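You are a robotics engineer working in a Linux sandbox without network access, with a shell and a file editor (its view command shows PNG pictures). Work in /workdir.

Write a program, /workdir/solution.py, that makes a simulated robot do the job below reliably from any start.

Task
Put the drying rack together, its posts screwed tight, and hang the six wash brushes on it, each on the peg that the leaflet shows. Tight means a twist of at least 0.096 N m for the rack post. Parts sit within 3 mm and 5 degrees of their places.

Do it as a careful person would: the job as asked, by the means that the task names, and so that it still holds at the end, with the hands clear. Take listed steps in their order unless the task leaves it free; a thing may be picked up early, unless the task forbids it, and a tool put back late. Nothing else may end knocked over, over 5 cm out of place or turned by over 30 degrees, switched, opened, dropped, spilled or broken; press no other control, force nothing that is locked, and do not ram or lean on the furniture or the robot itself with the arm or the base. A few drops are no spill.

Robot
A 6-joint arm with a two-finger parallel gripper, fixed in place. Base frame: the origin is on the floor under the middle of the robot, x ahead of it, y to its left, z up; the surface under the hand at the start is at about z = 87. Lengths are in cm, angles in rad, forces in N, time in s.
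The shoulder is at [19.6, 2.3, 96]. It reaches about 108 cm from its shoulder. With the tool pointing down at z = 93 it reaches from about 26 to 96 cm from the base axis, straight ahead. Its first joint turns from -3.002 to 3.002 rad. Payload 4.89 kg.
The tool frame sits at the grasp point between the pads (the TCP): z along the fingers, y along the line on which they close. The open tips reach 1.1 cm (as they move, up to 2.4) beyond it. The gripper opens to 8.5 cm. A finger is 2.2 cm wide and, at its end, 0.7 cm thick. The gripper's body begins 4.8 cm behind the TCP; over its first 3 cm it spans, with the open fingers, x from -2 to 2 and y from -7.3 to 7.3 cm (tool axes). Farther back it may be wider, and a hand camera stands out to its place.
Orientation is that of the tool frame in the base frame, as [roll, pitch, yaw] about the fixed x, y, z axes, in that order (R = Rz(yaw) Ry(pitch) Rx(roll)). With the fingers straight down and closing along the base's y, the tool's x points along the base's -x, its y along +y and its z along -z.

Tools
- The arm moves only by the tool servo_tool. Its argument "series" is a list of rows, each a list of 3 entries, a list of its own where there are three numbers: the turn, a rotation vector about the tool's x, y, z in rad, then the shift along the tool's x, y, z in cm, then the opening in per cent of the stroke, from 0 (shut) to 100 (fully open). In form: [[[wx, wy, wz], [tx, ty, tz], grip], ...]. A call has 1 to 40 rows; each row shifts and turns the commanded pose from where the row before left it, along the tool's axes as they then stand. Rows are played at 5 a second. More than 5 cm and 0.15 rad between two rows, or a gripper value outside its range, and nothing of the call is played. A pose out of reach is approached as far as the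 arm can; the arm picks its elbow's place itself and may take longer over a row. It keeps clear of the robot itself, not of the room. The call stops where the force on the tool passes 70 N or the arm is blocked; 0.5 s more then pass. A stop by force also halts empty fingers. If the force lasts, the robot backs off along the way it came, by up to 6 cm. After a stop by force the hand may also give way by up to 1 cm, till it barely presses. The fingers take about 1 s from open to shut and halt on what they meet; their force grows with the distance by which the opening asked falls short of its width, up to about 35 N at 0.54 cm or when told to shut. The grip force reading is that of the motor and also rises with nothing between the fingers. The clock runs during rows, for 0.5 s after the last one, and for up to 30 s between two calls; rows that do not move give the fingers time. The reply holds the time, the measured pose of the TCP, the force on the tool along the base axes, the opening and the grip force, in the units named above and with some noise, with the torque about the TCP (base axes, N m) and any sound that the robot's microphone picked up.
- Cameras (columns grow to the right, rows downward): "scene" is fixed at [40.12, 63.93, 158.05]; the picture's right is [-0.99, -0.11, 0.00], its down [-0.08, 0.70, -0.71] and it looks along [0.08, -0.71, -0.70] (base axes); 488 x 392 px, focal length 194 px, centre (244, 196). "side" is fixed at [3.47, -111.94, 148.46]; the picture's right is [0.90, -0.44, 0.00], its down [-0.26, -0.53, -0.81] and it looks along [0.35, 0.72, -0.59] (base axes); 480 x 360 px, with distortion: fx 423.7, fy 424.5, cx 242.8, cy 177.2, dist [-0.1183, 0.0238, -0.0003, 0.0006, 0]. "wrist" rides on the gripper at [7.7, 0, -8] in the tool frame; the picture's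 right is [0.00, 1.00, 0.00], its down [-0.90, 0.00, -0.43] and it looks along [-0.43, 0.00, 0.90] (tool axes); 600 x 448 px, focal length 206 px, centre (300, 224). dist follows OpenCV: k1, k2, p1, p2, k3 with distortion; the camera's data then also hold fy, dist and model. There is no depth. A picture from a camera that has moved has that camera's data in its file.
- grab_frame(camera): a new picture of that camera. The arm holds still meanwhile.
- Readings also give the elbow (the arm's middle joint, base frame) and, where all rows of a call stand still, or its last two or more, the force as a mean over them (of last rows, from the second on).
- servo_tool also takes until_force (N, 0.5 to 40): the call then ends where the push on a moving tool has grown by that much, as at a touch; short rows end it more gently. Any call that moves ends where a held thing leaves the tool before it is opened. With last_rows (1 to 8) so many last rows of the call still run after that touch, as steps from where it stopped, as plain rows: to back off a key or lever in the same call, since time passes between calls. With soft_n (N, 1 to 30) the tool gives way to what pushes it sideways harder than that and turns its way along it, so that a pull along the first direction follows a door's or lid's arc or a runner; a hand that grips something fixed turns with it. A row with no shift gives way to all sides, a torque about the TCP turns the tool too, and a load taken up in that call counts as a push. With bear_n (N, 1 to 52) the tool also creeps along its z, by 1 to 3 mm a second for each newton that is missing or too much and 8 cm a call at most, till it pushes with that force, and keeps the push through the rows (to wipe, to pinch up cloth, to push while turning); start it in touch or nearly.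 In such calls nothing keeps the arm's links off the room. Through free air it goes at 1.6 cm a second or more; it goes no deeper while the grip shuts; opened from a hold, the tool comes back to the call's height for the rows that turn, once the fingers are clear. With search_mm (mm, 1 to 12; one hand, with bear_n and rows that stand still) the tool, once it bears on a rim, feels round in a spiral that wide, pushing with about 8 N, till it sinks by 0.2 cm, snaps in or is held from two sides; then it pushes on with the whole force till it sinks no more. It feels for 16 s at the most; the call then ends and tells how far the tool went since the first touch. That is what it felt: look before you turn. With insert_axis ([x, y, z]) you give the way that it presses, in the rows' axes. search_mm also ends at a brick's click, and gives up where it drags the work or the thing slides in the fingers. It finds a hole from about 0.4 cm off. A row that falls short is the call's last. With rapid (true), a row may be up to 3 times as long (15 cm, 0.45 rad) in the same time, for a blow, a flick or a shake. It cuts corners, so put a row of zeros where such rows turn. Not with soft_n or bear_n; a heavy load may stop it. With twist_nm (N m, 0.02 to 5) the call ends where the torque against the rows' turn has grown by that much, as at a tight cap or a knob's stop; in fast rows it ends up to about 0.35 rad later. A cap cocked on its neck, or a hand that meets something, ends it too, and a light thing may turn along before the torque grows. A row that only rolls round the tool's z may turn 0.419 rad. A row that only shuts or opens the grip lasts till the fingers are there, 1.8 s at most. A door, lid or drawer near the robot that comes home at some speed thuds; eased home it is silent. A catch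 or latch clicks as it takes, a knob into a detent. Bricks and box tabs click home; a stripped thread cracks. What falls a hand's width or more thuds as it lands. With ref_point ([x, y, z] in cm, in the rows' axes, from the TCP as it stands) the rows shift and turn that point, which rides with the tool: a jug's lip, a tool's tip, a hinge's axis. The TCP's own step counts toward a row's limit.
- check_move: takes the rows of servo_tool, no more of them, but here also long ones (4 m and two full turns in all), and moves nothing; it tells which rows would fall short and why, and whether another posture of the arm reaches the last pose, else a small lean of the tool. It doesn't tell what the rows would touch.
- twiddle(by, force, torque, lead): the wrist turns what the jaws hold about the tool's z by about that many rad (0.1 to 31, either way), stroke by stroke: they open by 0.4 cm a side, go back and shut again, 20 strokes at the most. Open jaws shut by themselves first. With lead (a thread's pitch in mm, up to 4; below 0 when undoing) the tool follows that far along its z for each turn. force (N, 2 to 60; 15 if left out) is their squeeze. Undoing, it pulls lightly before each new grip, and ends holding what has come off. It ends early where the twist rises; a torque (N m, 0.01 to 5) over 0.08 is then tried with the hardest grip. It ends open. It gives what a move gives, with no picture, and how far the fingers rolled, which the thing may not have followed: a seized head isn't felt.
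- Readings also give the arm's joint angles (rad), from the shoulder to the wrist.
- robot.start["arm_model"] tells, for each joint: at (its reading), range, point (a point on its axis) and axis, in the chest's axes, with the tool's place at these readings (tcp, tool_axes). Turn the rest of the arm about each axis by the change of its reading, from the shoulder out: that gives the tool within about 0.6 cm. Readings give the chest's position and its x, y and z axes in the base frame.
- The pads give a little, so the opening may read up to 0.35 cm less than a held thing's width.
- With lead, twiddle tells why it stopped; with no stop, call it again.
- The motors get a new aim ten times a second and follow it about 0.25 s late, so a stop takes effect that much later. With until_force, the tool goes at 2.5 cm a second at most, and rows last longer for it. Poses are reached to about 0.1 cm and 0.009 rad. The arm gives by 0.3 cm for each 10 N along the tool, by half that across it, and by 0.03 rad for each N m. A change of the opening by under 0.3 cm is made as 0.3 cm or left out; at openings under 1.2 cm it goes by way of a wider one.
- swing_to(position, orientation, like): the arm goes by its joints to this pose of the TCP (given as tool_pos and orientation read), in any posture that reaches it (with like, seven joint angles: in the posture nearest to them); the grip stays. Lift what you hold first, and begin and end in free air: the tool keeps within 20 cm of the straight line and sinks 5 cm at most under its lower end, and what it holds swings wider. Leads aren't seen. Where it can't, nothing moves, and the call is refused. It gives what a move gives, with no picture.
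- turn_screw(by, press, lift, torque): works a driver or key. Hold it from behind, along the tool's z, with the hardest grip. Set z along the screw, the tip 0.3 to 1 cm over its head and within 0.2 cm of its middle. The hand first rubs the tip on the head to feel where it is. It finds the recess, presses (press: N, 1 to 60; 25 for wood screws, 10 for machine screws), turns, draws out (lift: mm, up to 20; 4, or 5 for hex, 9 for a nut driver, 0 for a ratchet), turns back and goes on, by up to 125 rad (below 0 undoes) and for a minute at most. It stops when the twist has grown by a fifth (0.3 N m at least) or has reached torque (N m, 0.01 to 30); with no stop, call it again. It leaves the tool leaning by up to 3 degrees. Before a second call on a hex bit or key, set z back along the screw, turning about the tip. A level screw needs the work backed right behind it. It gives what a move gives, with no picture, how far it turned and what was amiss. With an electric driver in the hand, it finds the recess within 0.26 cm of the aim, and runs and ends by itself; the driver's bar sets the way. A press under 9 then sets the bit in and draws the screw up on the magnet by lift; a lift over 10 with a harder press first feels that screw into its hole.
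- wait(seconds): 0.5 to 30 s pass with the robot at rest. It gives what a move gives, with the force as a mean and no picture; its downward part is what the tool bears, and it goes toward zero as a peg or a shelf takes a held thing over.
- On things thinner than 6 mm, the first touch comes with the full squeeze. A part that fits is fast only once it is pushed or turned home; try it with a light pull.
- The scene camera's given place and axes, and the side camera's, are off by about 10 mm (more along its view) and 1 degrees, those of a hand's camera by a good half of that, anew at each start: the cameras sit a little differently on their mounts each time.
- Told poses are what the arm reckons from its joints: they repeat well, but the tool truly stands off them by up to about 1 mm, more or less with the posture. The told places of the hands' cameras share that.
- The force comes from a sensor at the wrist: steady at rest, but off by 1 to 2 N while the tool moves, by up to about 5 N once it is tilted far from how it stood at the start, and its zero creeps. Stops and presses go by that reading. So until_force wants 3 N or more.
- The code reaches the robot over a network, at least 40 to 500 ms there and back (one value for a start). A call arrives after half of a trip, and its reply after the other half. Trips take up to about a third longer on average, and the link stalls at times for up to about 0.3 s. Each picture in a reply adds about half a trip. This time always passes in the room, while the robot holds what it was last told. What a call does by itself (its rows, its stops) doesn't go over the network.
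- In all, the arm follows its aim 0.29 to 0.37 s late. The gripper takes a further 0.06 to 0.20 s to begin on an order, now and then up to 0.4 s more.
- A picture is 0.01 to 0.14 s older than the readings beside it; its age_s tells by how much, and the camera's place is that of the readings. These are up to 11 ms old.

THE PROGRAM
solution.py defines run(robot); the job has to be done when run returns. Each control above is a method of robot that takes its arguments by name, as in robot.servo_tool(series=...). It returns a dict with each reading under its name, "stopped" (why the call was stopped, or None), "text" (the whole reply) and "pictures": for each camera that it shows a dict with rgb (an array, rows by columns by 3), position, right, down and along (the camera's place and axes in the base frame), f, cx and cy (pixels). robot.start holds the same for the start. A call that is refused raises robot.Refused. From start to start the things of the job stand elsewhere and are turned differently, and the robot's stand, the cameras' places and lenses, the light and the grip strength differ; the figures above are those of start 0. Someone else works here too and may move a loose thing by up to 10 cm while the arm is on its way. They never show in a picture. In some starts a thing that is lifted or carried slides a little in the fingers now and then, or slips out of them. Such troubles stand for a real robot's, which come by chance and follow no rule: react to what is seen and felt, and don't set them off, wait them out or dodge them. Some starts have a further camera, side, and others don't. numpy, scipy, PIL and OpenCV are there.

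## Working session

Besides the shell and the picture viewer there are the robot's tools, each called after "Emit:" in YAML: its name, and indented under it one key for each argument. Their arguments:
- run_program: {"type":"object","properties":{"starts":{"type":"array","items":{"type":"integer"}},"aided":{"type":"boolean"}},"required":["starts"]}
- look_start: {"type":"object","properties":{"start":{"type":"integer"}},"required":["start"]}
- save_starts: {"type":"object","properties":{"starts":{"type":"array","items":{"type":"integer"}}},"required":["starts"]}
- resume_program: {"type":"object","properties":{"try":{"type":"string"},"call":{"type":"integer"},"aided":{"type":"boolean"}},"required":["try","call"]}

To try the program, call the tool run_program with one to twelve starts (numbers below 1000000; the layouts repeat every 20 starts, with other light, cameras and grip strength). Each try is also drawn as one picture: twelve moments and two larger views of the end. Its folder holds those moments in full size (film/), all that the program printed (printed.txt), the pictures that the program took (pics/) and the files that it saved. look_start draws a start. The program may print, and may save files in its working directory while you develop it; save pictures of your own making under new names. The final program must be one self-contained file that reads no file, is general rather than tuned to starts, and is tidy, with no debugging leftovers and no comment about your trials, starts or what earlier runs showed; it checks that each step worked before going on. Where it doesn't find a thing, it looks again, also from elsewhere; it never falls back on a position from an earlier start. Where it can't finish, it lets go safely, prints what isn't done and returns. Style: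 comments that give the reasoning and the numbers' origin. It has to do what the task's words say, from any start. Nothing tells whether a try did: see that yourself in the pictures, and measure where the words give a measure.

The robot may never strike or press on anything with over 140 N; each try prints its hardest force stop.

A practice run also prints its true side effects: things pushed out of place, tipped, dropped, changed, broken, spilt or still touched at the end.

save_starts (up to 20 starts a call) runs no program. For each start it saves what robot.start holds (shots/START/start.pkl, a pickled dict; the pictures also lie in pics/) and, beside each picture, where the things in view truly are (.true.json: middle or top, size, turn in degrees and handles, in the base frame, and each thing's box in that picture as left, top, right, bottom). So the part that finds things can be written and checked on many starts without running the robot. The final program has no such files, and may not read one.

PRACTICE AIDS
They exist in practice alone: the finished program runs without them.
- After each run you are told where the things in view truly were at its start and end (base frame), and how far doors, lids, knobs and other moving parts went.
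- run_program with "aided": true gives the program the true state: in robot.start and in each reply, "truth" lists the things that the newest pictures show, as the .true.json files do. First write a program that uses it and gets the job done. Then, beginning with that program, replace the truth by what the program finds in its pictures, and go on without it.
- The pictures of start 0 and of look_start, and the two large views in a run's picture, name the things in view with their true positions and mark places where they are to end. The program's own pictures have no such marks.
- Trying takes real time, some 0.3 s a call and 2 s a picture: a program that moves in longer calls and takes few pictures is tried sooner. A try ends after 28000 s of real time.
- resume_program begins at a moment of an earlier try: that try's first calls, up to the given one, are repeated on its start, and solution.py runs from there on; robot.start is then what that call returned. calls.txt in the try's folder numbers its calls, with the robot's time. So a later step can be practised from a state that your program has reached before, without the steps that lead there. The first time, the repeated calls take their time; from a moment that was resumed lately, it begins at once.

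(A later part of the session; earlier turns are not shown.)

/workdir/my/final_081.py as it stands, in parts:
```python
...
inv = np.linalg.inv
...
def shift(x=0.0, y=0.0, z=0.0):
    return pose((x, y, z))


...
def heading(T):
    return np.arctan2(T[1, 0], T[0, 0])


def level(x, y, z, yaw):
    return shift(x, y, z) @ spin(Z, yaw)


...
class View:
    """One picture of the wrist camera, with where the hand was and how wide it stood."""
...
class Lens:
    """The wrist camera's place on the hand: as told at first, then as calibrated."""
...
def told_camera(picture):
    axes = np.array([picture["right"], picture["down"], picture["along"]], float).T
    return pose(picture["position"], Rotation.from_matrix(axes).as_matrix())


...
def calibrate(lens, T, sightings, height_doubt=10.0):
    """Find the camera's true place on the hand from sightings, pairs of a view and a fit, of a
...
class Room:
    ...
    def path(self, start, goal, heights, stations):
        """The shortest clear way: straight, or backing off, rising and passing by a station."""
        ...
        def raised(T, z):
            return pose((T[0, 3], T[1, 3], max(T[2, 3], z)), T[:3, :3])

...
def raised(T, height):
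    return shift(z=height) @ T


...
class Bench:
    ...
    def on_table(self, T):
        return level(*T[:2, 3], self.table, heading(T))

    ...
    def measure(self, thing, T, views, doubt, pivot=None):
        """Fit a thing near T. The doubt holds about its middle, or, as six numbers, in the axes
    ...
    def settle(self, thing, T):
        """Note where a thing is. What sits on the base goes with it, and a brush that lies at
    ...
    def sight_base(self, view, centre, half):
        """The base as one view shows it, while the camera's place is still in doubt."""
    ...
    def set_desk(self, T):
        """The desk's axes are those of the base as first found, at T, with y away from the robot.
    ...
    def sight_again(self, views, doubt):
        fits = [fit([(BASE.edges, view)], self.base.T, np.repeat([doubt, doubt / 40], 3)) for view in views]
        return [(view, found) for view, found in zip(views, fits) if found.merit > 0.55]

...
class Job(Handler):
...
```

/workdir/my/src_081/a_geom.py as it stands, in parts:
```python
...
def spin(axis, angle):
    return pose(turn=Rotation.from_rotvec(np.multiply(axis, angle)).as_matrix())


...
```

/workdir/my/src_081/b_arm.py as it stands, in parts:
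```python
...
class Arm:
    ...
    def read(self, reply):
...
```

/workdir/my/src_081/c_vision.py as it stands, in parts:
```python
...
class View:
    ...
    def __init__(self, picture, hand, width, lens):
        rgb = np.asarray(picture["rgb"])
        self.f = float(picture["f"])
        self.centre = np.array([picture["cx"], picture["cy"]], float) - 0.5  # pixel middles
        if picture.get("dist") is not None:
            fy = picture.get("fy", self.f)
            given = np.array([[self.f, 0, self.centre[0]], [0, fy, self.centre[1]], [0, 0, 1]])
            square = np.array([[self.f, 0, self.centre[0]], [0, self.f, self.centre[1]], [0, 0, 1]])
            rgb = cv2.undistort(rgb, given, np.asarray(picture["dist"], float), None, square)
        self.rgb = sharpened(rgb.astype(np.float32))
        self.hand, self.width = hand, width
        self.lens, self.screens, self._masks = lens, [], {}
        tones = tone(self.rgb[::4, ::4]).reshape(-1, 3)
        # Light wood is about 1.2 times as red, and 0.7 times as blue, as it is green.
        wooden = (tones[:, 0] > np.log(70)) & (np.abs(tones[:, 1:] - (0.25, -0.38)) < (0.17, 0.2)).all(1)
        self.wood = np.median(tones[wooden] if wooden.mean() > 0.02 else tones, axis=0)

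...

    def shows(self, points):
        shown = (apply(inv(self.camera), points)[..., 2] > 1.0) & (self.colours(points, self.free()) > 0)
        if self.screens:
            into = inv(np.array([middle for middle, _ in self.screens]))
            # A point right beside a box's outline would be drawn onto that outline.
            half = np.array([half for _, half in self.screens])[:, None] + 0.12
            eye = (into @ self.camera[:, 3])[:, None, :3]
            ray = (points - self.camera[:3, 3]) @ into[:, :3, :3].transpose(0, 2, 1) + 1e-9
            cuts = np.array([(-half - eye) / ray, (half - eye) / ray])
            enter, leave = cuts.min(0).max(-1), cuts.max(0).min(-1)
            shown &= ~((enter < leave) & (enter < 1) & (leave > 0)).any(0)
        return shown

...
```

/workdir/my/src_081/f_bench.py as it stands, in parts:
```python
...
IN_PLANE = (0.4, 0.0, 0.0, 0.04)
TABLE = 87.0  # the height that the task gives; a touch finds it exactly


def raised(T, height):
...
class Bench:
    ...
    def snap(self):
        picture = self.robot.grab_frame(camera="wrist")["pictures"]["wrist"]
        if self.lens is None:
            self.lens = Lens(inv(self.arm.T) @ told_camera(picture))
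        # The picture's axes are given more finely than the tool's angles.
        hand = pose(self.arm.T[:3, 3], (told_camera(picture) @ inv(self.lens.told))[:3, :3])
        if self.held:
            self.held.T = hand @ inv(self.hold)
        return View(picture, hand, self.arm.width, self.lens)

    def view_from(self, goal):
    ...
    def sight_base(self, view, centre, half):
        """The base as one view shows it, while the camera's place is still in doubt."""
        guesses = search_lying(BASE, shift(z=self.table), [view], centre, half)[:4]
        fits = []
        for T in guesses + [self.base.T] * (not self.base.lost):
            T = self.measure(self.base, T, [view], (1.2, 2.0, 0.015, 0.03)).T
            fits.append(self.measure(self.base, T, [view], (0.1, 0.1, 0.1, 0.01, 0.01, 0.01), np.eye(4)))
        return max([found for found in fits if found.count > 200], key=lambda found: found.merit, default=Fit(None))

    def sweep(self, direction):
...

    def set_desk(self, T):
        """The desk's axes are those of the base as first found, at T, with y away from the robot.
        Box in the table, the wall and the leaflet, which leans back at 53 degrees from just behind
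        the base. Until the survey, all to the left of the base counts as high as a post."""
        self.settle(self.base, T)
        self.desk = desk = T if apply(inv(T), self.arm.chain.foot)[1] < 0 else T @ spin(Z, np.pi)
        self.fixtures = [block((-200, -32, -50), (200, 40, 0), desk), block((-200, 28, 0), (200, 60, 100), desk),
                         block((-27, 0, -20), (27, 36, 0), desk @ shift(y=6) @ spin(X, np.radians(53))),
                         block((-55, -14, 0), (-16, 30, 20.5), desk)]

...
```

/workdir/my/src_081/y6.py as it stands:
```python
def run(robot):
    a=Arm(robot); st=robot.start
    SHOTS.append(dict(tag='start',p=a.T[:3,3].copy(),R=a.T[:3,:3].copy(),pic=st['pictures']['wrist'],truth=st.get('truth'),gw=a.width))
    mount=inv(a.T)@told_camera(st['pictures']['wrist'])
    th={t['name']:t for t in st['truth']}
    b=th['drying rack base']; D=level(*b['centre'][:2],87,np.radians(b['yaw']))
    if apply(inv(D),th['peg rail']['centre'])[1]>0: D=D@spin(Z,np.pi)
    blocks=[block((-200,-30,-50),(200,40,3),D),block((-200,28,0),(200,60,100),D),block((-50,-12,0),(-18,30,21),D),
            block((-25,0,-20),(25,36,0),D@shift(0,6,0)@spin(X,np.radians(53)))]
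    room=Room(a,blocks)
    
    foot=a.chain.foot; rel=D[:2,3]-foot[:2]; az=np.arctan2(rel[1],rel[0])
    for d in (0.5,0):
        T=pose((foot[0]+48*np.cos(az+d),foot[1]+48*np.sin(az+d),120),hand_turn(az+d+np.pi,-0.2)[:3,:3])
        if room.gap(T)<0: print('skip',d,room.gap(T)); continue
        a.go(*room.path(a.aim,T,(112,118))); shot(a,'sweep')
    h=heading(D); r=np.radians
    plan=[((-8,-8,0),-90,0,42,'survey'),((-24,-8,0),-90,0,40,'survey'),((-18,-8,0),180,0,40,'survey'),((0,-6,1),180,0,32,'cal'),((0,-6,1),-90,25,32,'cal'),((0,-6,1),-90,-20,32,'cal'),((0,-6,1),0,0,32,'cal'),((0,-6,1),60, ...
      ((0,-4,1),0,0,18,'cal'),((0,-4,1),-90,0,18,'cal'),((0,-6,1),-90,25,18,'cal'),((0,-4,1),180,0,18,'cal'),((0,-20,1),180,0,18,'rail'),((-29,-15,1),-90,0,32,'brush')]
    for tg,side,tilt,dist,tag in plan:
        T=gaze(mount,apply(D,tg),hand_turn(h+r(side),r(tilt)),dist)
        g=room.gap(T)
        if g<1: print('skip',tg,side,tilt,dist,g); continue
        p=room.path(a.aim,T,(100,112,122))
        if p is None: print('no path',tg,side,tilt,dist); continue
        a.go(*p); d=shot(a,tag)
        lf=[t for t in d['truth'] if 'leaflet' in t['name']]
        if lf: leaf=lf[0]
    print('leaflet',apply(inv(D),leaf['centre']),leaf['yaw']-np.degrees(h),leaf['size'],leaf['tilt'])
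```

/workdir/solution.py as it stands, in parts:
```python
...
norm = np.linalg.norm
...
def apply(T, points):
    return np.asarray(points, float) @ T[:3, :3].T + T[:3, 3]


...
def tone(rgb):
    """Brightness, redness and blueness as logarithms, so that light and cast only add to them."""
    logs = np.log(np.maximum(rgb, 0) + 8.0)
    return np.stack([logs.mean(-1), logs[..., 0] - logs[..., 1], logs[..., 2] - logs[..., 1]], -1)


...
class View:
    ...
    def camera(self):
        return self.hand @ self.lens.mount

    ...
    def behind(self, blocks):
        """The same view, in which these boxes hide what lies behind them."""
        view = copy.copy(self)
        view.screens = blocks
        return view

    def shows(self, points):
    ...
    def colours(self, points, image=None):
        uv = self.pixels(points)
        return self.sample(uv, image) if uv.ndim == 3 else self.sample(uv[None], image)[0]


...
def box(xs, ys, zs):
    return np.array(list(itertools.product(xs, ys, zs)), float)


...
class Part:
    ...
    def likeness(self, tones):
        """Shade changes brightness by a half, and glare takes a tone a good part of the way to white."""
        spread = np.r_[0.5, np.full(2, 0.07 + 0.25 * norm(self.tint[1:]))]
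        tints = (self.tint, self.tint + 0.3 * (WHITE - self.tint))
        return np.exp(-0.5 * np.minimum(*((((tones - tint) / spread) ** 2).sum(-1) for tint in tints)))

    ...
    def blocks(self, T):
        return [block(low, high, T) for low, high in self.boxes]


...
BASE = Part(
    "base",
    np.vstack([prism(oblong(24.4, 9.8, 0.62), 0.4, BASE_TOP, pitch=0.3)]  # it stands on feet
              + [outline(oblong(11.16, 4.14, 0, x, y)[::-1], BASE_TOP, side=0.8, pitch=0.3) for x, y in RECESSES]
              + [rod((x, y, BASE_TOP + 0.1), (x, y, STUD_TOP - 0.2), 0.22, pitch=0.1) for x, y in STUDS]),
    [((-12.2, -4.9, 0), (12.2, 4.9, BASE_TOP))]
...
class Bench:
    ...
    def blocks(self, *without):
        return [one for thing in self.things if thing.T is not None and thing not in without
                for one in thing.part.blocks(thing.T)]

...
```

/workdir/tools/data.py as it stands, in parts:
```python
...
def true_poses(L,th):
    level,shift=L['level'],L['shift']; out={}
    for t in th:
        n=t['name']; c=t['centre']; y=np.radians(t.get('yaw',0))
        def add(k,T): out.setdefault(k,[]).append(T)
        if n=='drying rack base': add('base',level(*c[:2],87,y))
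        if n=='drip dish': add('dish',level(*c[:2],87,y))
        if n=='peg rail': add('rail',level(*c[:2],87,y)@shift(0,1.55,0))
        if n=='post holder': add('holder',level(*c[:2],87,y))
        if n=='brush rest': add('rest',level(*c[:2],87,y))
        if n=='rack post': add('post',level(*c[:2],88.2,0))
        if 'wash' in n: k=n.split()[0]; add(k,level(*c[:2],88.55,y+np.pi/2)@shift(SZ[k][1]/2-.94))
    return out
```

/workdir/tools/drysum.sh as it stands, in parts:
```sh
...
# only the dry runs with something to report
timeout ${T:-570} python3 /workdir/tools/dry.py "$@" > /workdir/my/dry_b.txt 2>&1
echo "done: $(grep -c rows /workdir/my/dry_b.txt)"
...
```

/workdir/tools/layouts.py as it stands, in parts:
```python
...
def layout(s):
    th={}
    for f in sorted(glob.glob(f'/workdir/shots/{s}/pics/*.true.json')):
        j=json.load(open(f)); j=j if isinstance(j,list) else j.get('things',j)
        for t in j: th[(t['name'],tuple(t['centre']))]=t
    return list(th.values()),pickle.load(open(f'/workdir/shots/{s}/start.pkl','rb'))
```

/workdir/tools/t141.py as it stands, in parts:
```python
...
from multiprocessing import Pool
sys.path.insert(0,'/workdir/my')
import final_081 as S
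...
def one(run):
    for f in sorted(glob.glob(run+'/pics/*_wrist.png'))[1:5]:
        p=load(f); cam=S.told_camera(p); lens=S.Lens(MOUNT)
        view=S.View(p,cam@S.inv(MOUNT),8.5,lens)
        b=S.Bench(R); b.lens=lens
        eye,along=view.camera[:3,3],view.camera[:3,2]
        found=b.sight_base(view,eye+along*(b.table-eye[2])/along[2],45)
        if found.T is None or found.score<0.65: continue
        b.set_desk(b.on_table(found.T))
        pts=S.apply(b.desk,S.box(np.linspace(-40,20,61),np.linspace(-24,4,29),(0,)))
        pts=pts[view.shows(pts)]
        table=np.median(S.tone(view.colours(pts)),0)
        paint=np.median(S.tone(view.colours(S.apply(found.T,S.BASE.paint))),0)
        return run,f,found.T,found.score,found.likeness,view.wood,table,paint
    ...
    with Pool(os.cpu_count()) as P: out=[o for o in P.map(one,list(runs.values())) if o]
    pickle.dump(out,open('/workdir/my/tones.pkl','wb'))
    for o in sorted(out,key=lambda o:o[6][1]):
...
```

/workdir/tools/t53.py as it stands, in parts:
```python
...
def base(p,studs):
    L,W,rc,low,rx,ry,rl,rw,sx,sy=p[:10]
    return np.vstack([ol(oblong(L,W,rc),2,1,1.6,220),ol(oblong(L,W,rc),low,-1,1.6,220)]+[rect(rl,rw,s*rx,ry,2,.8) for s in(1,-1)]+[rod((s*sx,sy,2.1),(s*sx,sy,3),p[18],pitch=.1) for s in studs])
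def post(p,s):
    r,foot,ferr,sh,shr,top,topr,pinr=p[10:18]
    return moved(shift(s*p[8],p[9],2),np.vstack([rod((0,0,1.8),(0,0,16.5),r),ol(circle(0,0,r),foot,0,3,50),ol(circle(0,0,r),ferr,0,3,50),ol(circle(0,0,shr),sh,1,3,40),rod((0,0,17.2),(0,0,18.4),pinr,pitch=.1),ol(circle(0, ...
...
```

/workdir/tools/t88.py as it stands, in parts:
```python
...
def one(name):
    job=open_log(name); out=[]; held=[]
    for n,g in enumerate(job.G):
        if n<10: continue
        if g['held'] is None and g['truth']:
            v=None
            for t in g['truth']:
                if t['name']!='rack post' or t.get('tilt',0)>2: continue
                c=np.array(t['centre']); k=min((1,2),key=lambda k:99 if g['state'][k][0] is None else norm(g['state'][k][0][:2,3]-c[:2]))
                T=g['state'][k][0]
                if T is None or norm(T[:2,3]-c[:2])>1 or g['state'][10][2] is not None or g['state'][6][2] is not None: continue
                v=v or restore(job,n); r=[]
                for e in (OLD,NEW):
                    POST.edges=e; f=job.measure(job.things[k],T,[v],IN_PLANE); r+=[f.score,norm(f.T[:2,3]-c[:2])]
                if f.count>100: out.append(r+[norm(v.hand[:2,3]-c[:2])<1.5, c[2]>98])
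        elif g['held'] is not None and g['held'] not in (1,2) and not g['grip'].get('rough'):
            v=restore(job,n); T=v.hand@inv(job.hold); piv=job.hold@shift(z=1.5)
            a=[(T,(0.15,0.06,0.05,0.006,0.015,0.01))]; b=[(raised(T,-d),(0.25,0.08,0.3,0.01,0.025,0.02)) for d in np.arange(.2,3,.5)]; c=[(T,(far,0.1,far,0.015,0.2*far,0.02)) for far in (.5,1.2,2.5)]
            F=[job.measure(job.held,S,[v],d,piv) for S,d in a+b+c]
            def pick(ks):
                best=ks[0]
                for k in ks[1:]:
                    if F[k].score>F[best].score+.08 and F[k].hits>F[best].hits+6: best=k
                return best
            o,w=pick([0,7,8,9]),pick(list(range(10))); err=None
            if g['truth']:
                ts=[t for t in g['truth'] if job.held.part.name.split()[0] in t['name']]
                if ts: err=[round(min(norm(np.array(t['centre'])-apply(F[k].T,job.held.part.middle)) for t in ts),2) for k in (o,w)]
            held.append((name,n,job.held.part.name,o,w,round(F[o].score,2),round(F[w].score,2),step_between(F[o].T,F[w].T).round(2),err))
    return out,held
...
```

```bash
cd /workdir && cat tools/t101.py tools/layouts.py | head -80; head -45 runs/082_start476/calls.txt; ls runs/082_start476/pics | grep wrist.png | head -30 | tr '\n' ' '; cat src/x_dev.py
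```

```text
from log import *
import json,re
from PIL import Image
np.set_printoptions(precision=3,suppress=True,linewidth=200)
def pic(run,n):
    f=glob.glob('/workdir/runs/%s*/pics/%03d_wrist.png'%(run,n))[0]
    j=json.load(open(f[:-4]+'.json')); j['rgb']=np.array(Image.open(f).convert('RGB')); return j
def job_for(start):
    job=Job(Fake(pickle.load(open('/workdir/shots/%d/start.pkl'%(start%20),'rb'))))
    job.lens=Lens(inv(job.arm.T)@told_camera(job.robot.start['pictures']['wrist'])); return job
def view_for(job,p): return View(p,told_camera(p)@inv(job.lens.told),8.5,job.lens)
if __name__=='__main__':
  for run,start,n,c in (('065_start411',411,5,(78.8,-24.4)),('065_start387',387,10,(49.3,-67.3))):
    job=job_for(start); view=view_for(job,pic(run,n))
    f=job.sight_base(view,np.r_[c,87],20); T=job.on_table(f.T)
    print(run,'merit',round(f.merit,2),f.T[:3,3],np.degrees(heading(T)).round(),'wood',view.wood)
    patch = box(np.linspace(-12, 12, 25), np.linspace(-20, -7, 14), (0,))
    for D in (T,T@spin(Z,np.pi)):
        pl=apply(D,patch); t=tone(view.colours(pl))[view.shows(pl)]
        print('  desk yaw',np.degrees(heading(D)).round(),'n',len(t),'woodiness',np.sum(norm((t-view.wood)[:,1:],axis=1)<.07)/max(len(t),20),'median tone',np.median(t,0),'foot in desk',apply(inv(D),job.arm.chain.foot))
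import json,glob,pickle,numpy as np
def layout(s):
    th={}
    for f in sorted(glob.glob(f'/workdir/shots/{s}/pics/*.true.json')):
        j=json.load(open(f)); j=j if isinstance(j,list) else j.get('things',j)
        for t in j: th[(t['name'],tuple(t['centre']))]=t
    return list(th.values()),pickle.load(open(f'/workdir/shots/{s}/start.pkl','rb'))
1 2.4 s servo_tool
2 2.7 s grab_frame
3 5.8 s servo_tool
4 6.1 s grab_frame
5 10.5 s servo_tool
6 10.8 s grab_frame
7 14.9 s servo_tool
8 15.2 s grab_frame
9 22.0 s servo_tool
10 22.3 s grab_frame
11 28.9 s servo_tool
12 29.2 s grab_frame
13 33.9 s servo_tool
14 34.2 s grab_frame
15 39.8 s servo_tool
16 40.1 s grab_frame
17 44.2 s servo_tool
18 44.5 s grab_frame
19 48.7 s servo_tool
20 49.0 s grab_frame
21 53.0 s servo_tool
22 54.8 s servo_tool
23 58.0 s servo_tool
24 59.5 s servo_tool
25 62.7 s servo_tool
26 63.0 s grab_frame
27 65.8 s servo_tool
28 66.1 s grab_frame
29 69.3 s servo_tool
30 69.6 s grab_frame
31 98.3 s servo_tool
32 101.4 s servo_tool
33 101.8 s grab_frame
34 103.5 s servo_tool
35 106.0 s servo_tool
36 107.9 s servo_tool
37 109.6 s servo_tool
38 109.9 s grab_frame
39 113.5 s servo_tool
40 113.8 s grab_frame
41 118.5 s servo_tool
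42 118.8 s grab_frame
43 123.6 s servo_tool
44 123.9 s grab_frame
45 128.0 s servo_tool
000_wrist.png 002_wrist.png 005_wrist.png 007_wrist.png 010_wrist.png 013_wrist.png 016_wrist.png 018_wrist.png 022_wrist.png 024_wrist.png 027_wrist.png 035_wrist.png 037_wrist.png 040_wrist.png 044_wrist.png 051_wrist.png 053_wrist.png 056_wrist.png 058_wrist.png 061_wrist.png 068_wrist.png 070_wrist.png 073_wrist.png 075_wrist.png 078_wrist.png 083_wrist.png 086_wrist.png 088_wrist.png 090_wrist.png 092_wrist.png 

import pickle, time as _time
np.set_printoptions(precision=3, suppress=True, linewidth=220)
LOG = []; NOTES = []
def _dev():
    global run
    calls = [0]
    class Spy:
        def __init__(self, robot):
            self._r = robot; self.start = robot.start; self.Refused = robot.Refused
        def __getattr__(self, name):
            f = getattr(self._r, name)
            def g(**k):
                r = f(**k); calls[0] += 1
                if r.get('truth') is not None: Spy.truth = r['truth']
                if name == 'grab_frame': Spy.raw = np.asarray(r['pictures']['wrist']['rgb']).astype(np.uint8)
                if name != 'grab_frame':
                    odd = [(a, str(b)[:120]) for a, b in r.items() if not a.startswith('stopped') and a not in ('text','pictures','truth','time','tool_pos','orientation','contact_force','ft_torque','grip_width','finger_force','joint angles','elbow','chest position','chest axes',"joints allow a turn about the tool's z of") and 'mean' not in a]
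                    print('    #%d %s t%.0f' % (calls[0], name[:5], r['time']), len(k.get('series', [])), {a: b for a, b in k.items() if a not in ('series', 'insert_axis')} or '', r['tool_pos'], 'F', r['contact_force'], 'w', r['grip_width'], (r.get('stopped') or '')[:70], odd or '')
                return r
            return g
    Spy.truth = None
    snap, measure, attempt, offset = Bench.snap, Bench.measure, Job.attempt, Job.offset
    def snap2(self):
        v = snap(self); v.n = len(LOG); v.truth = Spy.truth
        LOG.append(dict(call=calls[0], jpg=cv2.imencode('.png', Spy.raw)[1], f=v.f, centre=v.centre, hand=v.hand, width=v.width, truth=Spy.truth, mount=self.lens.mount, told=self.lens.told,
                        state=[(t.T, t.lost, t.seat) for t in self.things], desk=self.desk, fixtures=list(self.fixtures), held=self.things.index(self.held) if self.held else None, hold=self.hold,
                        grip=vars(self.grip) if self.grip else None, doubt_px=self.lens.doubt_px))
        print('    #%d view %d' % (calls[0], v.n))
        return v
    def measure2(self, thing, T, views, doubt, pivot=None):
        f = measure(self, thing, T, views, doubt, pivot)
        if not quiet[0]:
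            print('      fit %s v%s s%.2f l%.2f n%d' % (thing.part.name, [v.n for v in views], f.support, f.likeness, f.count), 'step', step_between(T, f.T), 'mid', apply(f.T, thing.part.middle))
        return f
    quiet = [0]
    def hush(name):
        old = getattr(Bench, name)
        def new(self, *a, **k):
            quiet[0] += 1; t0 = _time.process_time()
            try: r = old(self, *a, **k)
            finally: quiet[0] -= 1
            rs = r if isinstance(r, list) else [r]
            print('      %s %s cpu %.1f' % (name, a[0].part.name if name == 'spot' else '', _time.process_time() - t0), *['[%s s%.2f l%.2f n%d]' % (f.T[:3, 3].round(1), f.support, f.likeness, f.count) for f in rs[:3] if f.T is not None])
            return r
        setattr(Bench, name, new)
    hush('spot'); hush('sight_base')
    def attempt2(self, name, *step):
        print('==', name, '#%d' % calls[0], 'cpu %.0f' % _time.process_time())
        def spy(*a):
            try: step[0](*a)
            except Trouble as t: NOTES.append('#%d %s: %s' % (calls[0], name, t)); raise
        r = attempt(self, name, spy, *step[1:])
        if name.startswith('find') and self.lens: print('   mount', step_between(self.lens.told, self.lens.mount), 'desk', self.desk[:3, 3], np.degrees(heading(self.desk)))
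        return r
    def offset2(self, host, seat):
        o = offset(self, host, seat); print('      offset', o); return o
    Bench.snap, Bench.measure, Job.attempt, Job.offset = snap2, measure2, attempt2, offset2
    plain = run
    def run(robot):
        try: plain(Spy(robot))
        finally:
            pickle.dump(LOG, open('log.pkl', 'wb')); print(' ' * 1900); print('\n'.join(NOTES)); print('cpu %.0f' % _time.process_time())
_dev()
```

```bash
cd /workdir && cat > tools/t142.py <<'EOF'
"""Dataset: for each run, the calibrated camera, the desk, the search/calibration/survey pictures and the things' fitted poses."""
import sys,json,glob,pickle,cv2,numpy as np,os
from multiprocessing import Pool
sys.path.insert(0,'/workdir/my'); sys.path.insert(0,'/workdir/tools')
import final_081 as S
from layouts import layout
cv2.setNumThreads(1)
LEN={"red":15.1,"yellow":14.7,"green":14.3,"blue":13.9,"white":13.5,"black":13.1}
def load(f):
    j=json.load(open(f[:-4]+'.json')); j['rgb']=cv2.imread(f)[...,::-1].copy(); return j
def one(o):
    run,first,T0=o[:3]; n=int(run.split('start')[1]); out='/workdir/my/tone_%d.pkl'%n
    if os.path.exists(out): return
    th,start=layout(n%20)
    class R: pass
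    R.start=start
    b=S.Job(R); b.lens=lens=S.Lens(S.inv(b.arm.T)@S.told_camera(start['pictures']['wrist']))
    files=sorted(glob.glob(run+'/pics/*_wrist.png'))[1:]
    kinds=[l.split()[-1] for l in open(run+'/calls.txt') if l.split() and l.split()[0].isdigit()]
    k=0;gap=0;touch=None
    for kind in kinds:
        if kind=='grab_frame':
            if gap>=5 and k>=8: touch=k;break
            k+=1;gap=0
        else: gap+=1
    if touch is None: print(run,'no touch'); return
    def V(f):
        p=load(f); return S.View(p,S.told_camera(p)@S.inv(lens.told),8.5,lens)
    try:
        b.set_desk(b.on_table(T0))
        cal=files[max(touch-8,0):touch]; views=[V(f) for f in cal]
        s=[(v,b.sight_base(v,b.base.middle,16)) for v in views]; s=[p for p in s if p[1].score>.55]
        last=s[-1][1].T
        T,_=S.calibrate(lens,S.level(*last[:2,3],87,S.heading(last)),s); b.settle(b.base,T); lens.doubt_px=4
        s=b.sight_again(views,.2); T,agree=S.calibrate(lens,S.raised(T,87-T[2,3]),s,.01); b.set_desk(T)
    except Exception as e: print(run,'cal failed',e); return
    sur=files[touch:touch+3]; views=[V(f) for f in sur]
    poses={}; di=iter(b.dishes); po=iter(b.posts)
    for t in th:
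        nm,c,y=t['name'],t['centre'],np.radians(t.get('yaw',0))
        try:
            if nm=='drip dish': x=next(di); P=S.level(*c[:2],87,y)
            elif nm=='peg rail': x=b.rail; P=S.level(*c[:2],87,y)@S.shift(0,1.55,0)
            elif nm=='post holder': x=b.holder; P=S.level(*c[:2],87,y)
            elif nm=='rack post': x=next(po); P=S.level(*c[:2],88.2,0)
            elif 'wash' in nm: kk=nm.split()[0]; x=b.brushes[list(LEN).index(kk)]; P=S.level(*c[:2],88.55,y+np.pi/2)@S.shift(LEN[kk]/2-.94)
            else: continue
        except StopIteration: continue
        b.settle(x,P)
    for i,x in enumerate(b.things):
        if x is b.base: poses[i]=x.T
        elif x.T is not None:
            f=b.measure(x,x.T,views,S.IN_PLANE)
            if f.score>0.5: poses[i]=f.T
    pickle.dump(dict(run=run,n=n,told=lens.told,mount=lens.mount,desk=b.desk,sweeps=files[:max(touch-8,0)],cal=cal,survey=sur,poses=poses,T0=T0,first=first),open(out,'wb'))
    print(run,agree,len(poses),flush=True)
if __name__=='__main__':
    data=pickle.load(open('/workdir/my/tones.pkl','rb'))
    data.sort(key=lambda o:o[4])
    with Pool(2) as P: list(P.imap_unordered(one,data))
EOF
OMP_NUM_THREADS=1 OPENBLAS_NUM_THREADS=1 timeout 570 python3 tools/t142.py | awk '{printf "%s %s %s %s| ", substr($1,15),$2,$3,$4} END{print ""}'; ls my/tone_*.pkl | wc -l
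```

```text
053_start342 8 13 | 082_start483 no touch | 069_start456 8 13 | 061_start368 8 13 | 057_start362 8 13 | 063_start378 8 12 | 069_start454 8 12 | 065_start390 8 12 | 081_start470 8 12 | 056_start345 8 12 | 063_start383 8 13 | 056_start354 8 12 | 049_start338 8 12 | 063_start377 8 13 | 069_start461 8 13 | 069_start460 8 13 | 057_start359 8 13 | 065_start419 8 13 | 069_start459 8 13 | 066_start411 8 13 | 063_start380 8 13 | 066_start387 8 13 | 061_start372 8 13 | 067_start450 8 12 | 040_start314 8 12 | 057_start364 8 13 | 081_start471 8 13 | 053_start341 8 13 | 067_start443 8 13 | 081_start466 8 13 | 057_start361 8 12 | 053_start343 8 13 | 049_start331 8 13 | 063_start379 8 13 | 041_start336 8 13 | 061_start371 8 13 | 067_start447 8 13 | 056_start351 8 13 | 039_start312 8 13 | 042_start328 8 13 | 039_start310 8 12 | 082_start476 8 13 | 057_start358 8 12 | 042_start322 8 13 | 040_start317 8 13 | 039_start311 8 13 | 082_start477 8 13 | 063_start399 8 12 | 067_start451 8 13 | 069_start453 8 12 | 056_start353 8 12 | 056_start349 8 13 | 049_start330 8 12 | 082_start486 8 13 | 081_start472 8 13 | 081_start474 8 12 | 082_start478 8 12 | 040_start316 8 13 | 063_start403 8 13 | 053_start340 8 13 | 082_start487 8 13 | 081_start469 8 13 | 042_start320 8 13 | 063_start384 8 13 | 082_start484 8 13 | 065_start405 8 12 | 061_start374 8 12 | 081_start475 8 12 | 041_start321 8 12 | 049_start333 8 12 | 082_start479 8 13 | 061_start366 8 13 | 063_start381 8 13 | 081_start467 8 13 | 063_start382 8 13 | 041_start332 8 13 | 061_start370 8 12 | 069_start463 8 13 | 069_start452 8 13 | 082_start485 8 12 | 057_start360 8 13 | 056_start355 8 12 | 056_start356 8 13 | 042_start326 8 13 | 039_start313 8 12 | 082_start481 8 12 | 056_start348 8 13 | 056_start347 8 11 | 065_start396 8 13 | 069_start462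 8 13 | 065_start391 8 13 | 067_start446 8 13 | 040_start319 8 13 | 067_start442 8 13 | 081_start464 8 13 | 039_start309 8 13 | 040_start318 8 12 | 057_start363 8 13 | 049_start335 8 12 | 039_start308 8 13 | 069_start458 8 12 | 061_start367 8 13 | 056_start352 8 13 | 067_start444 8 13 | 065_start416 8 13 | 061_start373 8 12 | 067_start448 8 13 | 061_start376 8 13 | 053_start344 8 13 | 042_start324 8 13 | 067_start441 8 13 | 042_start327 8 13 | 040_start315 8 12 | 065_start439 8 13 | 065_start385 8 12 | 067_start449 8 13 | 056_start346 8 13 | 082_start482 8 13 | 067_start445 8 12 | 081_start465 8 12 | 041_start337 8 13 | 069_start457 8 13 | 053_start339 8 13 | 061_start375 8 12 | 081_start473 8 12 | 069_start455 8 12 | 061_start365 8 12 | 049_start334 8 12 | 082_start480 8 13 | 061_start369 8 13 | 041_start325 8 12 | 042_start323 8 13 | 057_start357 8 13 | 067_start440 8 13 | 056_start350 8 12 | 041_start329 8 13 | 081_start468 8 13 | 
136
```

```bash
cd /workdir && md5sum solution.py my/final_081.py && ls my/tone_*.pkl | wc -l && cat > tools/t143.py <<'EOF'
"""Colour likeness of the true things in recorded views, for several estimates of the table's tone and several casts."""
import sys,json,glob,pickle,cv2,numpy as np,os
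from multiprocessing import Pool
sys.path.insert(0,'/workdir/my'); sys.path.insert(0,'/workdir/tools')
import final_081 as S
from layouts import layout
cv2.setNumThreads(1)
np.set_printoptions(precision=2,suppress=True,linewidth=220)
CASTS={'none':(1,1,1),'orange':(1.12,0.94,0.82),'cold':(0.85,0.97,1.12),'green':(0.88,1.05,0.92)}
def load(f,gain):
    j=json.load(open(f[:-4]+'.json')); j['rgb']=np.clip(cv2.imread(f)[...,::-1]*np.array(gain),0,255).astype(np.uint8); return j
def geo(b,view,xs,ys,clip,screens):
    pl=S.apply(b.desk,S.box(np.arange(*xs,1.0),np.arange(*ys,1.0),(0,)))
    rgb=view.colours(pl)[view.behind(screens).shows(pl)]
    if clip and len(rgb):
        rgb=rgb[rgb.max(1)<=max(clip,np.percentile(rgb.max(1),15))]
    return np.median(S.tone(rgb),0) if len(rgb)>10 else view.wood
def one(f):
    d=pickle.load(open(f,'rb')); th,start=layout(d['n']%20)
    class R: pass
    R.start=start
    b=S.Job(R); b.lens=lens=S.Lens(d['told']); lens.mount=d['mount']; lens.doubt_px=4; b.desk=d['desk']
    for i,T in d['poses'].items(): b.settle(b.things[i],T)
    out={}
    base=S.BASE.blocks(b.base.T)
    for cast,gain in CASTS.items():
        def V(f):
            p=load(f,gain); return S.View(p,S.told_camera(p)@S.inv(lens.told),8.5,lens)
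        sur=[V(f) for f in d['survey']]; cal=[V(f) for f in d['cal']]
        est={'old':lambda v:v.wood,
             'geo':lambda v:geo(b,v,(-40,20),(-24,4),0,base),
             'geo240':lambda v:geo(b,v,(-40,20),(-24,4),240,base),
             'geo225':lambda v:geo(b,v,(-40,20),(-24,4),225,base),
             'near240':lambda v:geo(b,v,(-20,20),(-22,4),240,base)}
        for name,e in est.items():
            woods=[e(v) for v in sur]
            for i,T in d['poses'].items():
                x=b.things[i]; paint=S.apply(T,x.part.paint)
                screens=sum((o.part.blocks(o.T) for o in b.things if o is not x and o.T is not None),[])
                agree=[a for v,w in zip(sur,woods) for a in x.part.likeness(S.tone(v.colours(paint))-w)[v.behind(screens).shows(paint)]]
                if len(agree)>10: out[cast,name,i]=np.mean(agree)
            paint=S.apply(b.base.T,S.BASE.paint)
            out[cast,name,'cal']=min(S.BASE.likeness(S.tone(v.colours(paint))-e(v))[v.shows(paint)].mean() for v in cal)
    return d['n'],out
if __name__=='__main__':
    with Pool(2) as P: res=dict(P.map(one,sorted(glob.glob('/workdir/my/tone_*.pkl'))))
    pickle.dump(res,open('/workdir/my/like.pkl','wb'))
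    names={0:'base',1:'post',2:'post',3:'holder',4:'dish',5:'dish',6:'rail',7:'red',8:'yellow',9:'green',10:'blue',11:'white',12:'black','cal':'cal'}
    for cast in CASTS:
        print('==',cast,'(min/5%/median)')
        for est in ('old','geo','geo240','geo225','near240'):
            s=est.ljust(8)
            for nm in dict.fromkeys(names.values()):
                v=[o[cast,est,i] for o in res.values() for i in names if names[i]==nm and (cast,est,i) in o]
                s+=' %s %02d/%02d/%02d'%(nm,*(100*np.percentile(v,[0,5,50])))
            print(s)
EOF
OMP_NUM_THREADS=1 OPENBLAS_NUM_THREADS=1 timeout 570 python3 tools/t143.py
```

```text
57912bb9f22f282076093f2136d696d0  solution.py
57912bb9f22f282076093f2136d696d0  my/final_081.py
136
== none (min/5%/median)
old      base 76/84/89 post 40/75/87 holder 70/72/84 dish 70/86/92 rail 50/73/87 red 85/87/92 yellow 78/84/92 green 76/86/92 blue 88/90/95 white 61/90/96 black 62/79/89 cal 56/77/84
geo      base 75/86/89 post 51/82/89 holder 71/74/84 dish 74/89/94 rail 71/87/92 red 88/89/95 yellow 83/87/94 green 81/90/94 blue 92/94/97 white 73/94/98 black 68/80/89 cal 61/73/81
geo240   base 81/85/89 post 48/80/89 holder 71/75/85 dish 54/86/94 rail 37/84/92 red 79/87/95 yellow 80/86/93 green 79/85/94 blue 77/93/96 white 42/82/98 black 67/77/88 cal 65/75/82
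geo225   base 74/84/89 post 39/76/88 holder 71/76/85 dish 44/81/93 rail 32/79/92 red 70/85/94 yellow 69/86/92 green 70/81/93 blue 65/89/96 white 35/76/97 black 67/75/86 cal 57/75/82
near240  base 79/81/87 post 44/81/90 holder 65/68/81 dish 70/86/91 rail 59/77/86 red 82/87/92 yellow 72/81/91 green 84/88/92 blue 83/87/95 white 67/91/96 black 72/80/89 cal 67/75/82
== orange (min/5%/median)
old      base 39/45/62 post 32/42/60 holder 41/48/66 dish 31/41/64 rail 08/13/38 red 68/82/89 yellow 62/76/87 green 69/76/86 blue 67/81/90 white 27/37/63 black 40/55/73 cal 20/29/48
geo      base 58/83/89 post 43/78/89 holder 57/69/81 dish 69/81/93 rail 53/66/90 red 87/88/94 yellow 84/87/94 green 81/88/94 blue 89/93/97 white 46/75/98 black 59/72/83 cal 40/56/79
geo240   base 70/82/87 post 34/71/87 holder 69/74/82 dish 26/64/93 rail 07/45/90 red 69/82/93 yellow 64/84/92 green 65/77/92 blue 61/84/95 white 14/39/96 black 58/66/77 cal 56/73/82
geo225   base 66/79/86 post 25/63/85 holder 70/75/83 dish 23/57/91 rail 06/39/88 red 65/75/91 yellow 59/74/90 green 60/68/90 blue 56/73/93 white 13/33/92 black 56/63/74 cal 50/70/81
near240  base 70/83/88 post 30/77/89 holder 63/67/79 dish 58/76/91 rail 27/55/86 red 81/87/93 yellow 74/84/92 green 77/86/93 blue 83/88/95 white 35/62/95 black 63/73/83 cal 64/75/83
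== cold (min/5%/median)
old      base 56/64/85 post 34/58/88 holder 53/70/84 dish 47/56/84 rail 23/47/90 red 64/77/91 yellow 62/76/91 green 63/73/91 blue 68/77/92 white 41/47/84 black 42/62/81 cal 25/50/81
geo      base 74/85/89 post 51/82/89 holder 70/75/85 dish 87/90/94 rail 71/87/92 red 88/89/95 yellow 80/85/92 green 81/89/94 blue 92/94/97 white 83/92/98 black 71/81/91 cal 59/71/79
geo240   base 84/86/89 post 50/82/89 holder 70/75/85 dish 86/90/94 rail 56/87/92 red 88/89/95 yellow 80/85/92 green 80/89/94 blue 92/94/97 white 81/91/98 black 70/80/91 cal 65/73/80
geo225   base 84/86/89 post 51/82/89 holder 70/75/86 dish 85/89/94 rail 49/87/92 red 87/89/95 yellow 80/86/92 green 80/88/94 blue 92/94/96 white 77/88/98 black 70/80/91 cal 65/73/80
near240  base 70/79/85 post 50/79/89 holder 63/68/79 dish 75/85/90 rail 72/77/85 red 80/85/91 yellow 68/78/88 green 84/87/91 blue 83/86/94 white 88/91/95 black 66/75/87 cal 66/73/80
== green (min/5%/median)
old      base 51/60/78 post 23/38/78 holder 45/57/81 dish 32/47/73 rail 15/20/75 red 58/66/84 yellow 57/65/86 green 53/63/81 blue 61/72/87 white 34/41/68 black 50/59/71 cal 35/51/72
geo      base 75/85/89 post 51/82/89 holder 67/72/82 dish 59/88/94 rail 73/86/92 red 87/89/94 yellow 83/87/93 green 81/90/94 blue 91/94/97 white 55/92/98 black 69/79/88 cal 61/73/80
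geo240   base 83/86/89 post 51/82/89 holder 68/73/82 dish 57/89/94 rail 50/86/92 red 87/88/94 yellow 83/87/93 green 80/88/94 blue 92/94/97 white 46/89/98 black 69/77/88 cal 66/75/81
geo225   base 83/86/89 post 51/82/89 holder 68/73/82 dish 53/88/94 rail 43/86/92 red 83/87/94 yellow 83/87/93 green 79/87/94 blue 87/93/96 white 41/87/98 black 68/76/87 cal 66/75/81
near240  base 76/81/86 post 51/81/90 holder 63/65/78 dish 60/83/90 rail 69/76/85 red 81/86/91 yellow 72/80/90 green 85/88/92 blue 82/86/94 white 56/90/95 black 69/78/88 cal 67/74/81
```

```bash
cd /workdir && python3 - <<'EOF'
def sub(path, old, new):
    s=open(path).read(); assert s.count(old)==1,(path,old,s.count(old)); open(path,'w').write(s.replace(old,new))
sub('src/c_vision.py','''        # Light wood is about 1.2 times as red, and 0.7 times as blue, as it is green.
''','''        # A first guess at the table's tone: light wood is about 1.2 times as red, and 0.7 times as blue, as green.
''')
sub('src/c_vision.py','''    def shows(self, points):
''','''    def balanced(self, bare, blocks):
        """The same view with the table's tone taken at those of these places that no box hides, if
        they make up 100 square cm. Unlike the first guess, that holds under any colour cast."""
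        view, bare = copy.copy(self), bare[self.behind(blocks).shows(bare)]
        if len(bare) > 100:
            view.wood = np.median(tone(self.colours(bare)), axis=0)
        return view

    def shows(self, points):
''')
sub('src/f_bench.py','''TABLE = 87.0  # the height that the task gives; a touch finds it exactly
''','''TABLE = 87.0  # the height that the task gives; a touch finds it exactly
BARE = box(range(-40, 20), range(-24, 4), (0,))  # in the desk's axes: where the parts are laid out, mostly bare wood
''')
sub('src/f_bench.py','''        return View(picture, hand, self.arm.width, self.lens)
''','''        return View(picture, hand, self.arm.width, self.lens).balanced(apply(self.desk, BARE), self.blocks())
''')
sub('src/f_bench.py','''            T = self.measure(self.base, T, [view], (1.2, 2.0, 0.015, 0.03)).T
            fits.append(self.measure(self.base, T, [view], (0.1, 0.1, 0.1, 0.01, 0.01, 0.01), np.eye(4)))
''','''            T = self.measure(self.base, T, [view], (1.2, 2.0, 0.015, 0.03)).T
            views = [view.balanced(apply(self.desk_at(T), BARE), BASE.blocks(T))]
            fits.append(self.measure(self.base, T, views, (0.1, 0.1, 0.1, 0.01, 0.01, 0.01), np.eye(4)))
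''')
sub('src/f_bench.py','''    def set_desk(self, T):
        """The desk's axes are those of the base as first found, at T, with y away from the robot.
        Box in the table, the wall and the leaflet, which leans back at 53 degrees from just behind
        the base. Until the survey, all to the left of the base counts as high as a post."""
        self.settle(self.base, T)
        self.desk = desk = T if apply(inv(T), self.arm.chain.foot)[1] < 0 else T @ spin(Z, np.pi)
''','''    def desk_at(self, T):
        """The desk's axes are those of the base as first found, at T, with y away from the robot."""
        return T if apply(inv(T), self.arm.chain.foot)[1] < 0 else T @ spin(Z, np.pi)

    def set_desk(self, T):
        """Box in the table, the wall and the leaflet, which leans back at 53 degrees from just behind
        the base. Until the survey, all to the left of the base counts as high as a post."""
        self.settle(self.base, T)
        self.desk = desk = self.desk_at(T)
''')
EOF
grep -n "forget_desk\|self.desk\b" src/f_bench.py | head -40
```

```text
43:        self.forget_desk()
45:    def forget_desk(self):
47:        self.desk, self.base.lost = shift(z=TABLE), True
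48:        self.fixtures = [block((-200, -200, -50), (200, 200, 27.5), self.desk)]
52:        return self.desk[2, 3]
67:        return wrap(heading(self.desk) - np.pi / 2 - self.inward(place))
87:        stations = [*apply(self.desk, [(0, -12, 0), (-12, -8, 0)])[:, :2],
89:                    *(T[:2, 3] - 12 * self.desk[:2, 1] for T in (self.arm.aim, goal))]
108:        return View(picture, hand, self.arm.width, self.lens).balanced(apply(self.desk, BARE), self.blocks())
182:        x, y, _ = apply(inv(self.desk), middle)
184:            y = apply(inv(self.desk) @ T, POST.paint)[:, 1].min()
250:        self.desk = desk = self.desk_at(T)
262:            new = self.look(base.middle - 3 * self.desk[:3, 1], distance, sides, tilt, most)
269:                self.desk = raised(self.desk, base.T[2, 3] - self.table)
276:            self.forget_desk()
308:            target = apply(self.desk, place)
328:        self.review(self.overview(), apply(self.desk, (-12, -8, 0)), 36)
333:        behind = max(apply(inv(self.desk), post.middle)[1] for post in self.posts) + 5.0
334:        self.fixtures[-1] = block((-55, behind, 0), (-22, 30, 18.2), self.desk)
336:            twins.sort(key=lambda thing: np.inf if thing.lost else thing.middle @ self.desk[:3, 0])
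348:                centre, half = apply(self.desk, (-10, -5, 0)), 42
```

```bash
cd /workdir && python3 - <<'EOF'
def sub(path, old, new):
    s=open(path).read(); assert s.count(old)==1,(path,old,s.count(old)); open(path,'w').write(s.replace(old,new))
sub('src/f_bench.py','''        return View(picture, hand, self.arm.width, self.lens).balanced(apply(self.desk, BARE), self.blocks())
''','''        view = View(picture, hand, self.arm.width, self.lens)
        return view if self.bare is None else view.balanced(self.bare, self.blocks())
''')
sub('src/f_bench.py','''        self.desk, self.base.lost = shift(z=TABLE), True
''','''        self.desk, self.bare, self.base.lost = shift(z=TABLE), None, True
''')
sub('src/f_bench.py','''        self.desk = desk = self.desk_at(T)
''','''        self.desk = desk = self.desk_at(T)
        self.bare = apply(desk, BARE)
''')
EOF
tools/tidy.sh; cp solution.py my/cand_083.py; cp my/final_081.py solution.py
cat > tools/t144.py <<'EOF'
"""Old and new sight_base on every sweep view that was recorded: merit of the true base, and of false ones."""
import sys,json,glob,pickle,cv2,numpy as np,os
from multiprocessing import Pool
sys.path.insert(0,'/workdir/my'); sys.path.insert(0,'/workdir/tools')
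import final_081 as OLD, cand_083 as NEW
from layouts import layout
cv2.setNumThreads(1)
np.set_printoptions(precision=1,suppress=True,linewidth=220)
def load(f,gain):
    j=json.load(open(f[:-4]+'.json')); j['rgb']=np.clip(cv2.imread(f)[...,::-1]*np.array(gain),0,255).astype(np.uint8); return j
def one(a):
    f,gain=a; n=int(f.split('start')[1].split('/')[0]); th,start=layout(n%20)
    true=[t['centre'] for t in th if t['name']=='drying rack base'][0]
    class R: pass
    R.start=start; out=[]
    for S in (OLD,NEW):
        b=S.Job(R); b.lens=lens=S.Lens(S.inv(b.arm.T)@S.told_camera(start['pictures']['wrist']))
        p=load(f,gain); view=S.View(p,S.told_camera(p)@S.inv(lens.told),8.5,lens)
        eye,along=view.camera[:3,3],view.camera[:3,2]
        found=b.sight_base(view,eye+along*(b.table-eye[2])/along[2],45)
        off=99 if found.T is None else np.linalg.norm(found.T[:2,3]-true[:2])
        out.append((off,found.score,found.likeness,found.merit))
    return f,gain,out
if __name__=='__main__':
    files=sorted(glob.glob('/workdir/runs/082_start483/pics/*_wrist.png'))[1:]
    with Pool(2) as P:
        for f,gain,out in P.imap(one,[(f,(1,1,1)) for f in files]):
            print(f[-13:-10],' | '.join('%s score %.2f like %.2f merit %.2f'%('TRUE ' if o[0]<4 else 'false',*o[1:]) for o in out),flush=True)
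EOF
OMP_NUM_THREADS=1 OPENBLAS_NUM_THREADS=1 timeout 570 python3 tools/t144.py
```

```text
once: [] odd: [] 2170
d2e76e493cd0c3281af5c3a5a90ca94f  solution.py
004 TRUE  score 0.86 like 0.26 merit 0.40 | TRUE  score 0.86 like 0.88 merit 0.86
007 TRUE  score 0.80 like 0.34 merit 0.50 | TRUE  score 0.80 like 0.92 merit 0.80
010 TRUE  score 0.75 like 0.36 merit 0.50 | TRUE  score 0.75 like 0.78 merit 0.75
013 TRUE  score 0.85 like 0.32 merit 0.49 | TRUE  score 0.85 like 0.90 merit 0.85
016 false score 0.00 like 1.00 merit 0.00 | false score 0.00 like 1.00 merit 0.00
018 false score 0.47 like 0.13 merit 0.11 | false score 0.42 like 0.23 merit 0.17
021 false score 0.48 like 0.14 merit 0.12 | false score 0.43 like 0.25 merit 0.19
024 false score 0.30 like 0.21 merit 0.11 | false score 0.30 like 0.17 merit 0.09
027 false score 0.00 like 1.00 merit 0.00 | false score 0.00 like 1.00 merit 0.00
031 false score 0.34 like 0.02 merit 0.01 | false score 0.25 like 0.40 merit 0.18
035 false score 0.34 like 0.02 merit 0.02 | false score 0.34 like 0.02 merit 0.02
038 false score 0.36 like 0.24 merit 0.16 | false score 0.36 like 0.28 merit 0.18
041 false score 0.42 like 0.20 merit 0.15 | false score 0.42 like 0.18 merit 0.14
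045 false score 0.32 like 0.07 merit 0.04 | false score 0.32 like 0.11 merit 0.06
049 false score 0.00 like 1.00 merit 0.00 | false score 0.00 like 1.00 merit 0.00
051 false score 0.00 like 1.00 merit 0.00 | false score 0.00 like 1.00 merit 0.00
054 false score 0.30 like 0.02 merit 0.01 | false score 0.30 like 0.08 merit 0.04
056 false score 0.28 like 0.02 merit 0.01 | false score 0.28 like 0.02 merit 0.01
059 false score 0.00 like 1.00 merit 0.00 | false score 0.00 like 1.00 merit 0.00
062 false score 0.00 like 1.00 merit 0.00 | false score 0.00 like 1.00 merit 0.00
065 false score 0.00 like 1.00 merit 0.00 | false score 0.00 like 1.00 merit 0.00
067 false score 0.00 like 1.00 merit 0.00 | false score 0.00 like 1.00 merit 0.00
070 false score 0.38 like 0.06 merit 0.04 | false score 0.38 like 0.41 merit 0.28
072 false score 0.37 like 0.11 merit 0.08 | false score 0.37 like 0.06 merit 0.04
076 false score 0.35 like 0.20 merit 0.13 | false score 0.35 like 0.16 merit 0.10
079 false score 0.42 like 0.03 merit 0.02 | false score 0.42 like 0.03 merit 0.02
081 false score 0.30 like 0.11 merit 0.06 | false score 0.30 like 0.17 merit 0.10
084 TRUE  score 0.73 like 0.37 merit 0.50 | TRUE  score 0.73 like 0.84 merit 0.73
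086 TRUE  score 0.83 like 0.32 merit 0.48 | TRUE  score 0.83 like 0.93 merit 0.83
088 TRUE  score 0.82 like 0.29 merit 0.44 | TRUE  score 0.82 like 0.91 merit 0.82
091 TRUE  score 0.73 like 0.39 merit 0.51 | TRUE  score 0.73 like 0.82 merit 0.73
093 TRUE  score 0.84 like 0.31 merit 0.48 | TRUE  score 0.84 like 0.91 merit 0.84
096 false score 0.34 like 0.12 merit 0.08 | false score 0.34 like 0.19 merit 0.12
098 false score 0.00 like 1.00 merit 0.00 | false score 0.00 like 1.00 merit 0.00
101 false score 0.31 like 0.17 merit 0.10 | false score 0.43 like 0.24 merit 0.19
103 false score 0.44 like 0.12 merit 0.09 | false score 0.44 like 0.25 merit 0.20
105 false score 0.38 like 0.03 merit 0.02 | false score 0.38 like 0.03 merit 0.02
108 false score 0.33 like 0.02 merit 0.01 | false score 0.33 like 0.10 merit 0.06
111 false score 0.37 like 0.22 merit 0.15 | false score 0.37 like 0.36 merit 0.25
114 false score 0.36 like 0.17 merit 0.11 | false score 0.36 like 0.17 merit 0.11
116 false score 0.45 like 0.07 merit 0.06 | false score 0.45 like 0.03 merit 0.02
119 false score 0.39 like 0.05 merit 0.03 | false score 0.39 like 0.60 merit 0.39
121 false score 0.41 like 0.15 merit 0.11 | false score 0.41 like 0.16 merit 0.12
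123 false score 0.00 like 1.00 merit 0.00 | false score 0.00 like 1.00 merit 0.00
127 false score 0.00 like 1.00 merit 0.00 | false score 0.00 like 1.00 merit 0.00
129 false score 0.00 like 1.00 merit 0.00 | false score 0.00 like 1.00 merit 0.00
131 false score 0.25 like 0.16 merit 0.07 | false score 0.25 like 0.14 merit 0.06
133 false score 0.37 like 0.04 merit 0.03 | false score 0.37 like 0.39 merit 0.27
136 false score 0.00 like 1.00 merit 0.00 | false score 0.00 like 1.00 merit 0.00
139 false score 0.28 like 0.19 merit 0.10 | false score 0.28 like 0.15 merit 0.08
141 false score 0.29 like 0.18 merit 0.10 | false score 0.29 like 0.18 merit 0.10
144 false score 0.36 like 0.13 merit 0.08 | false score 0.36 like 0.49 merit 0.32
146 TRUE  score 0.77 like 0.39 merit 0.55 | TRUE  score 0.77 like 0.92 merit 0.77
148 TRUE  score 0.84 like 0.31 merit 0.47 | TRUE  score 0.84 like 0.92 merit 0.84
150 TRUE  score 0.82 like 0.31 merit 0.46 | TRUE  score 0.82 like 0.90 merit 0.82
153 TRUE  score 0.84 like 0.30 merit 0.47 | TRUE  score 0.84 like 0.93 merit 0.84
155 TRUE  score 0.73 like 0.37 merit 0.49 | TRUE  score 0.73 like 0.83 merit 0.73
157 TRUE  score 0.83 like 0.29 merit 0.44 | TRUE  score 0.83 like 0.91 merit 0.83
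159 false score 0.34 like 0.12 merit 0.07 | false score 0.34 like 0.16 merit 0.10
162 false score 0.42 like 0.03 merit 0.02 | false score 0.34 like 0.11 merit 0.07
164 false score 0.33 like 0.17 merit 0.10 | false score 0.41 like 0.25 merit 0.19
```

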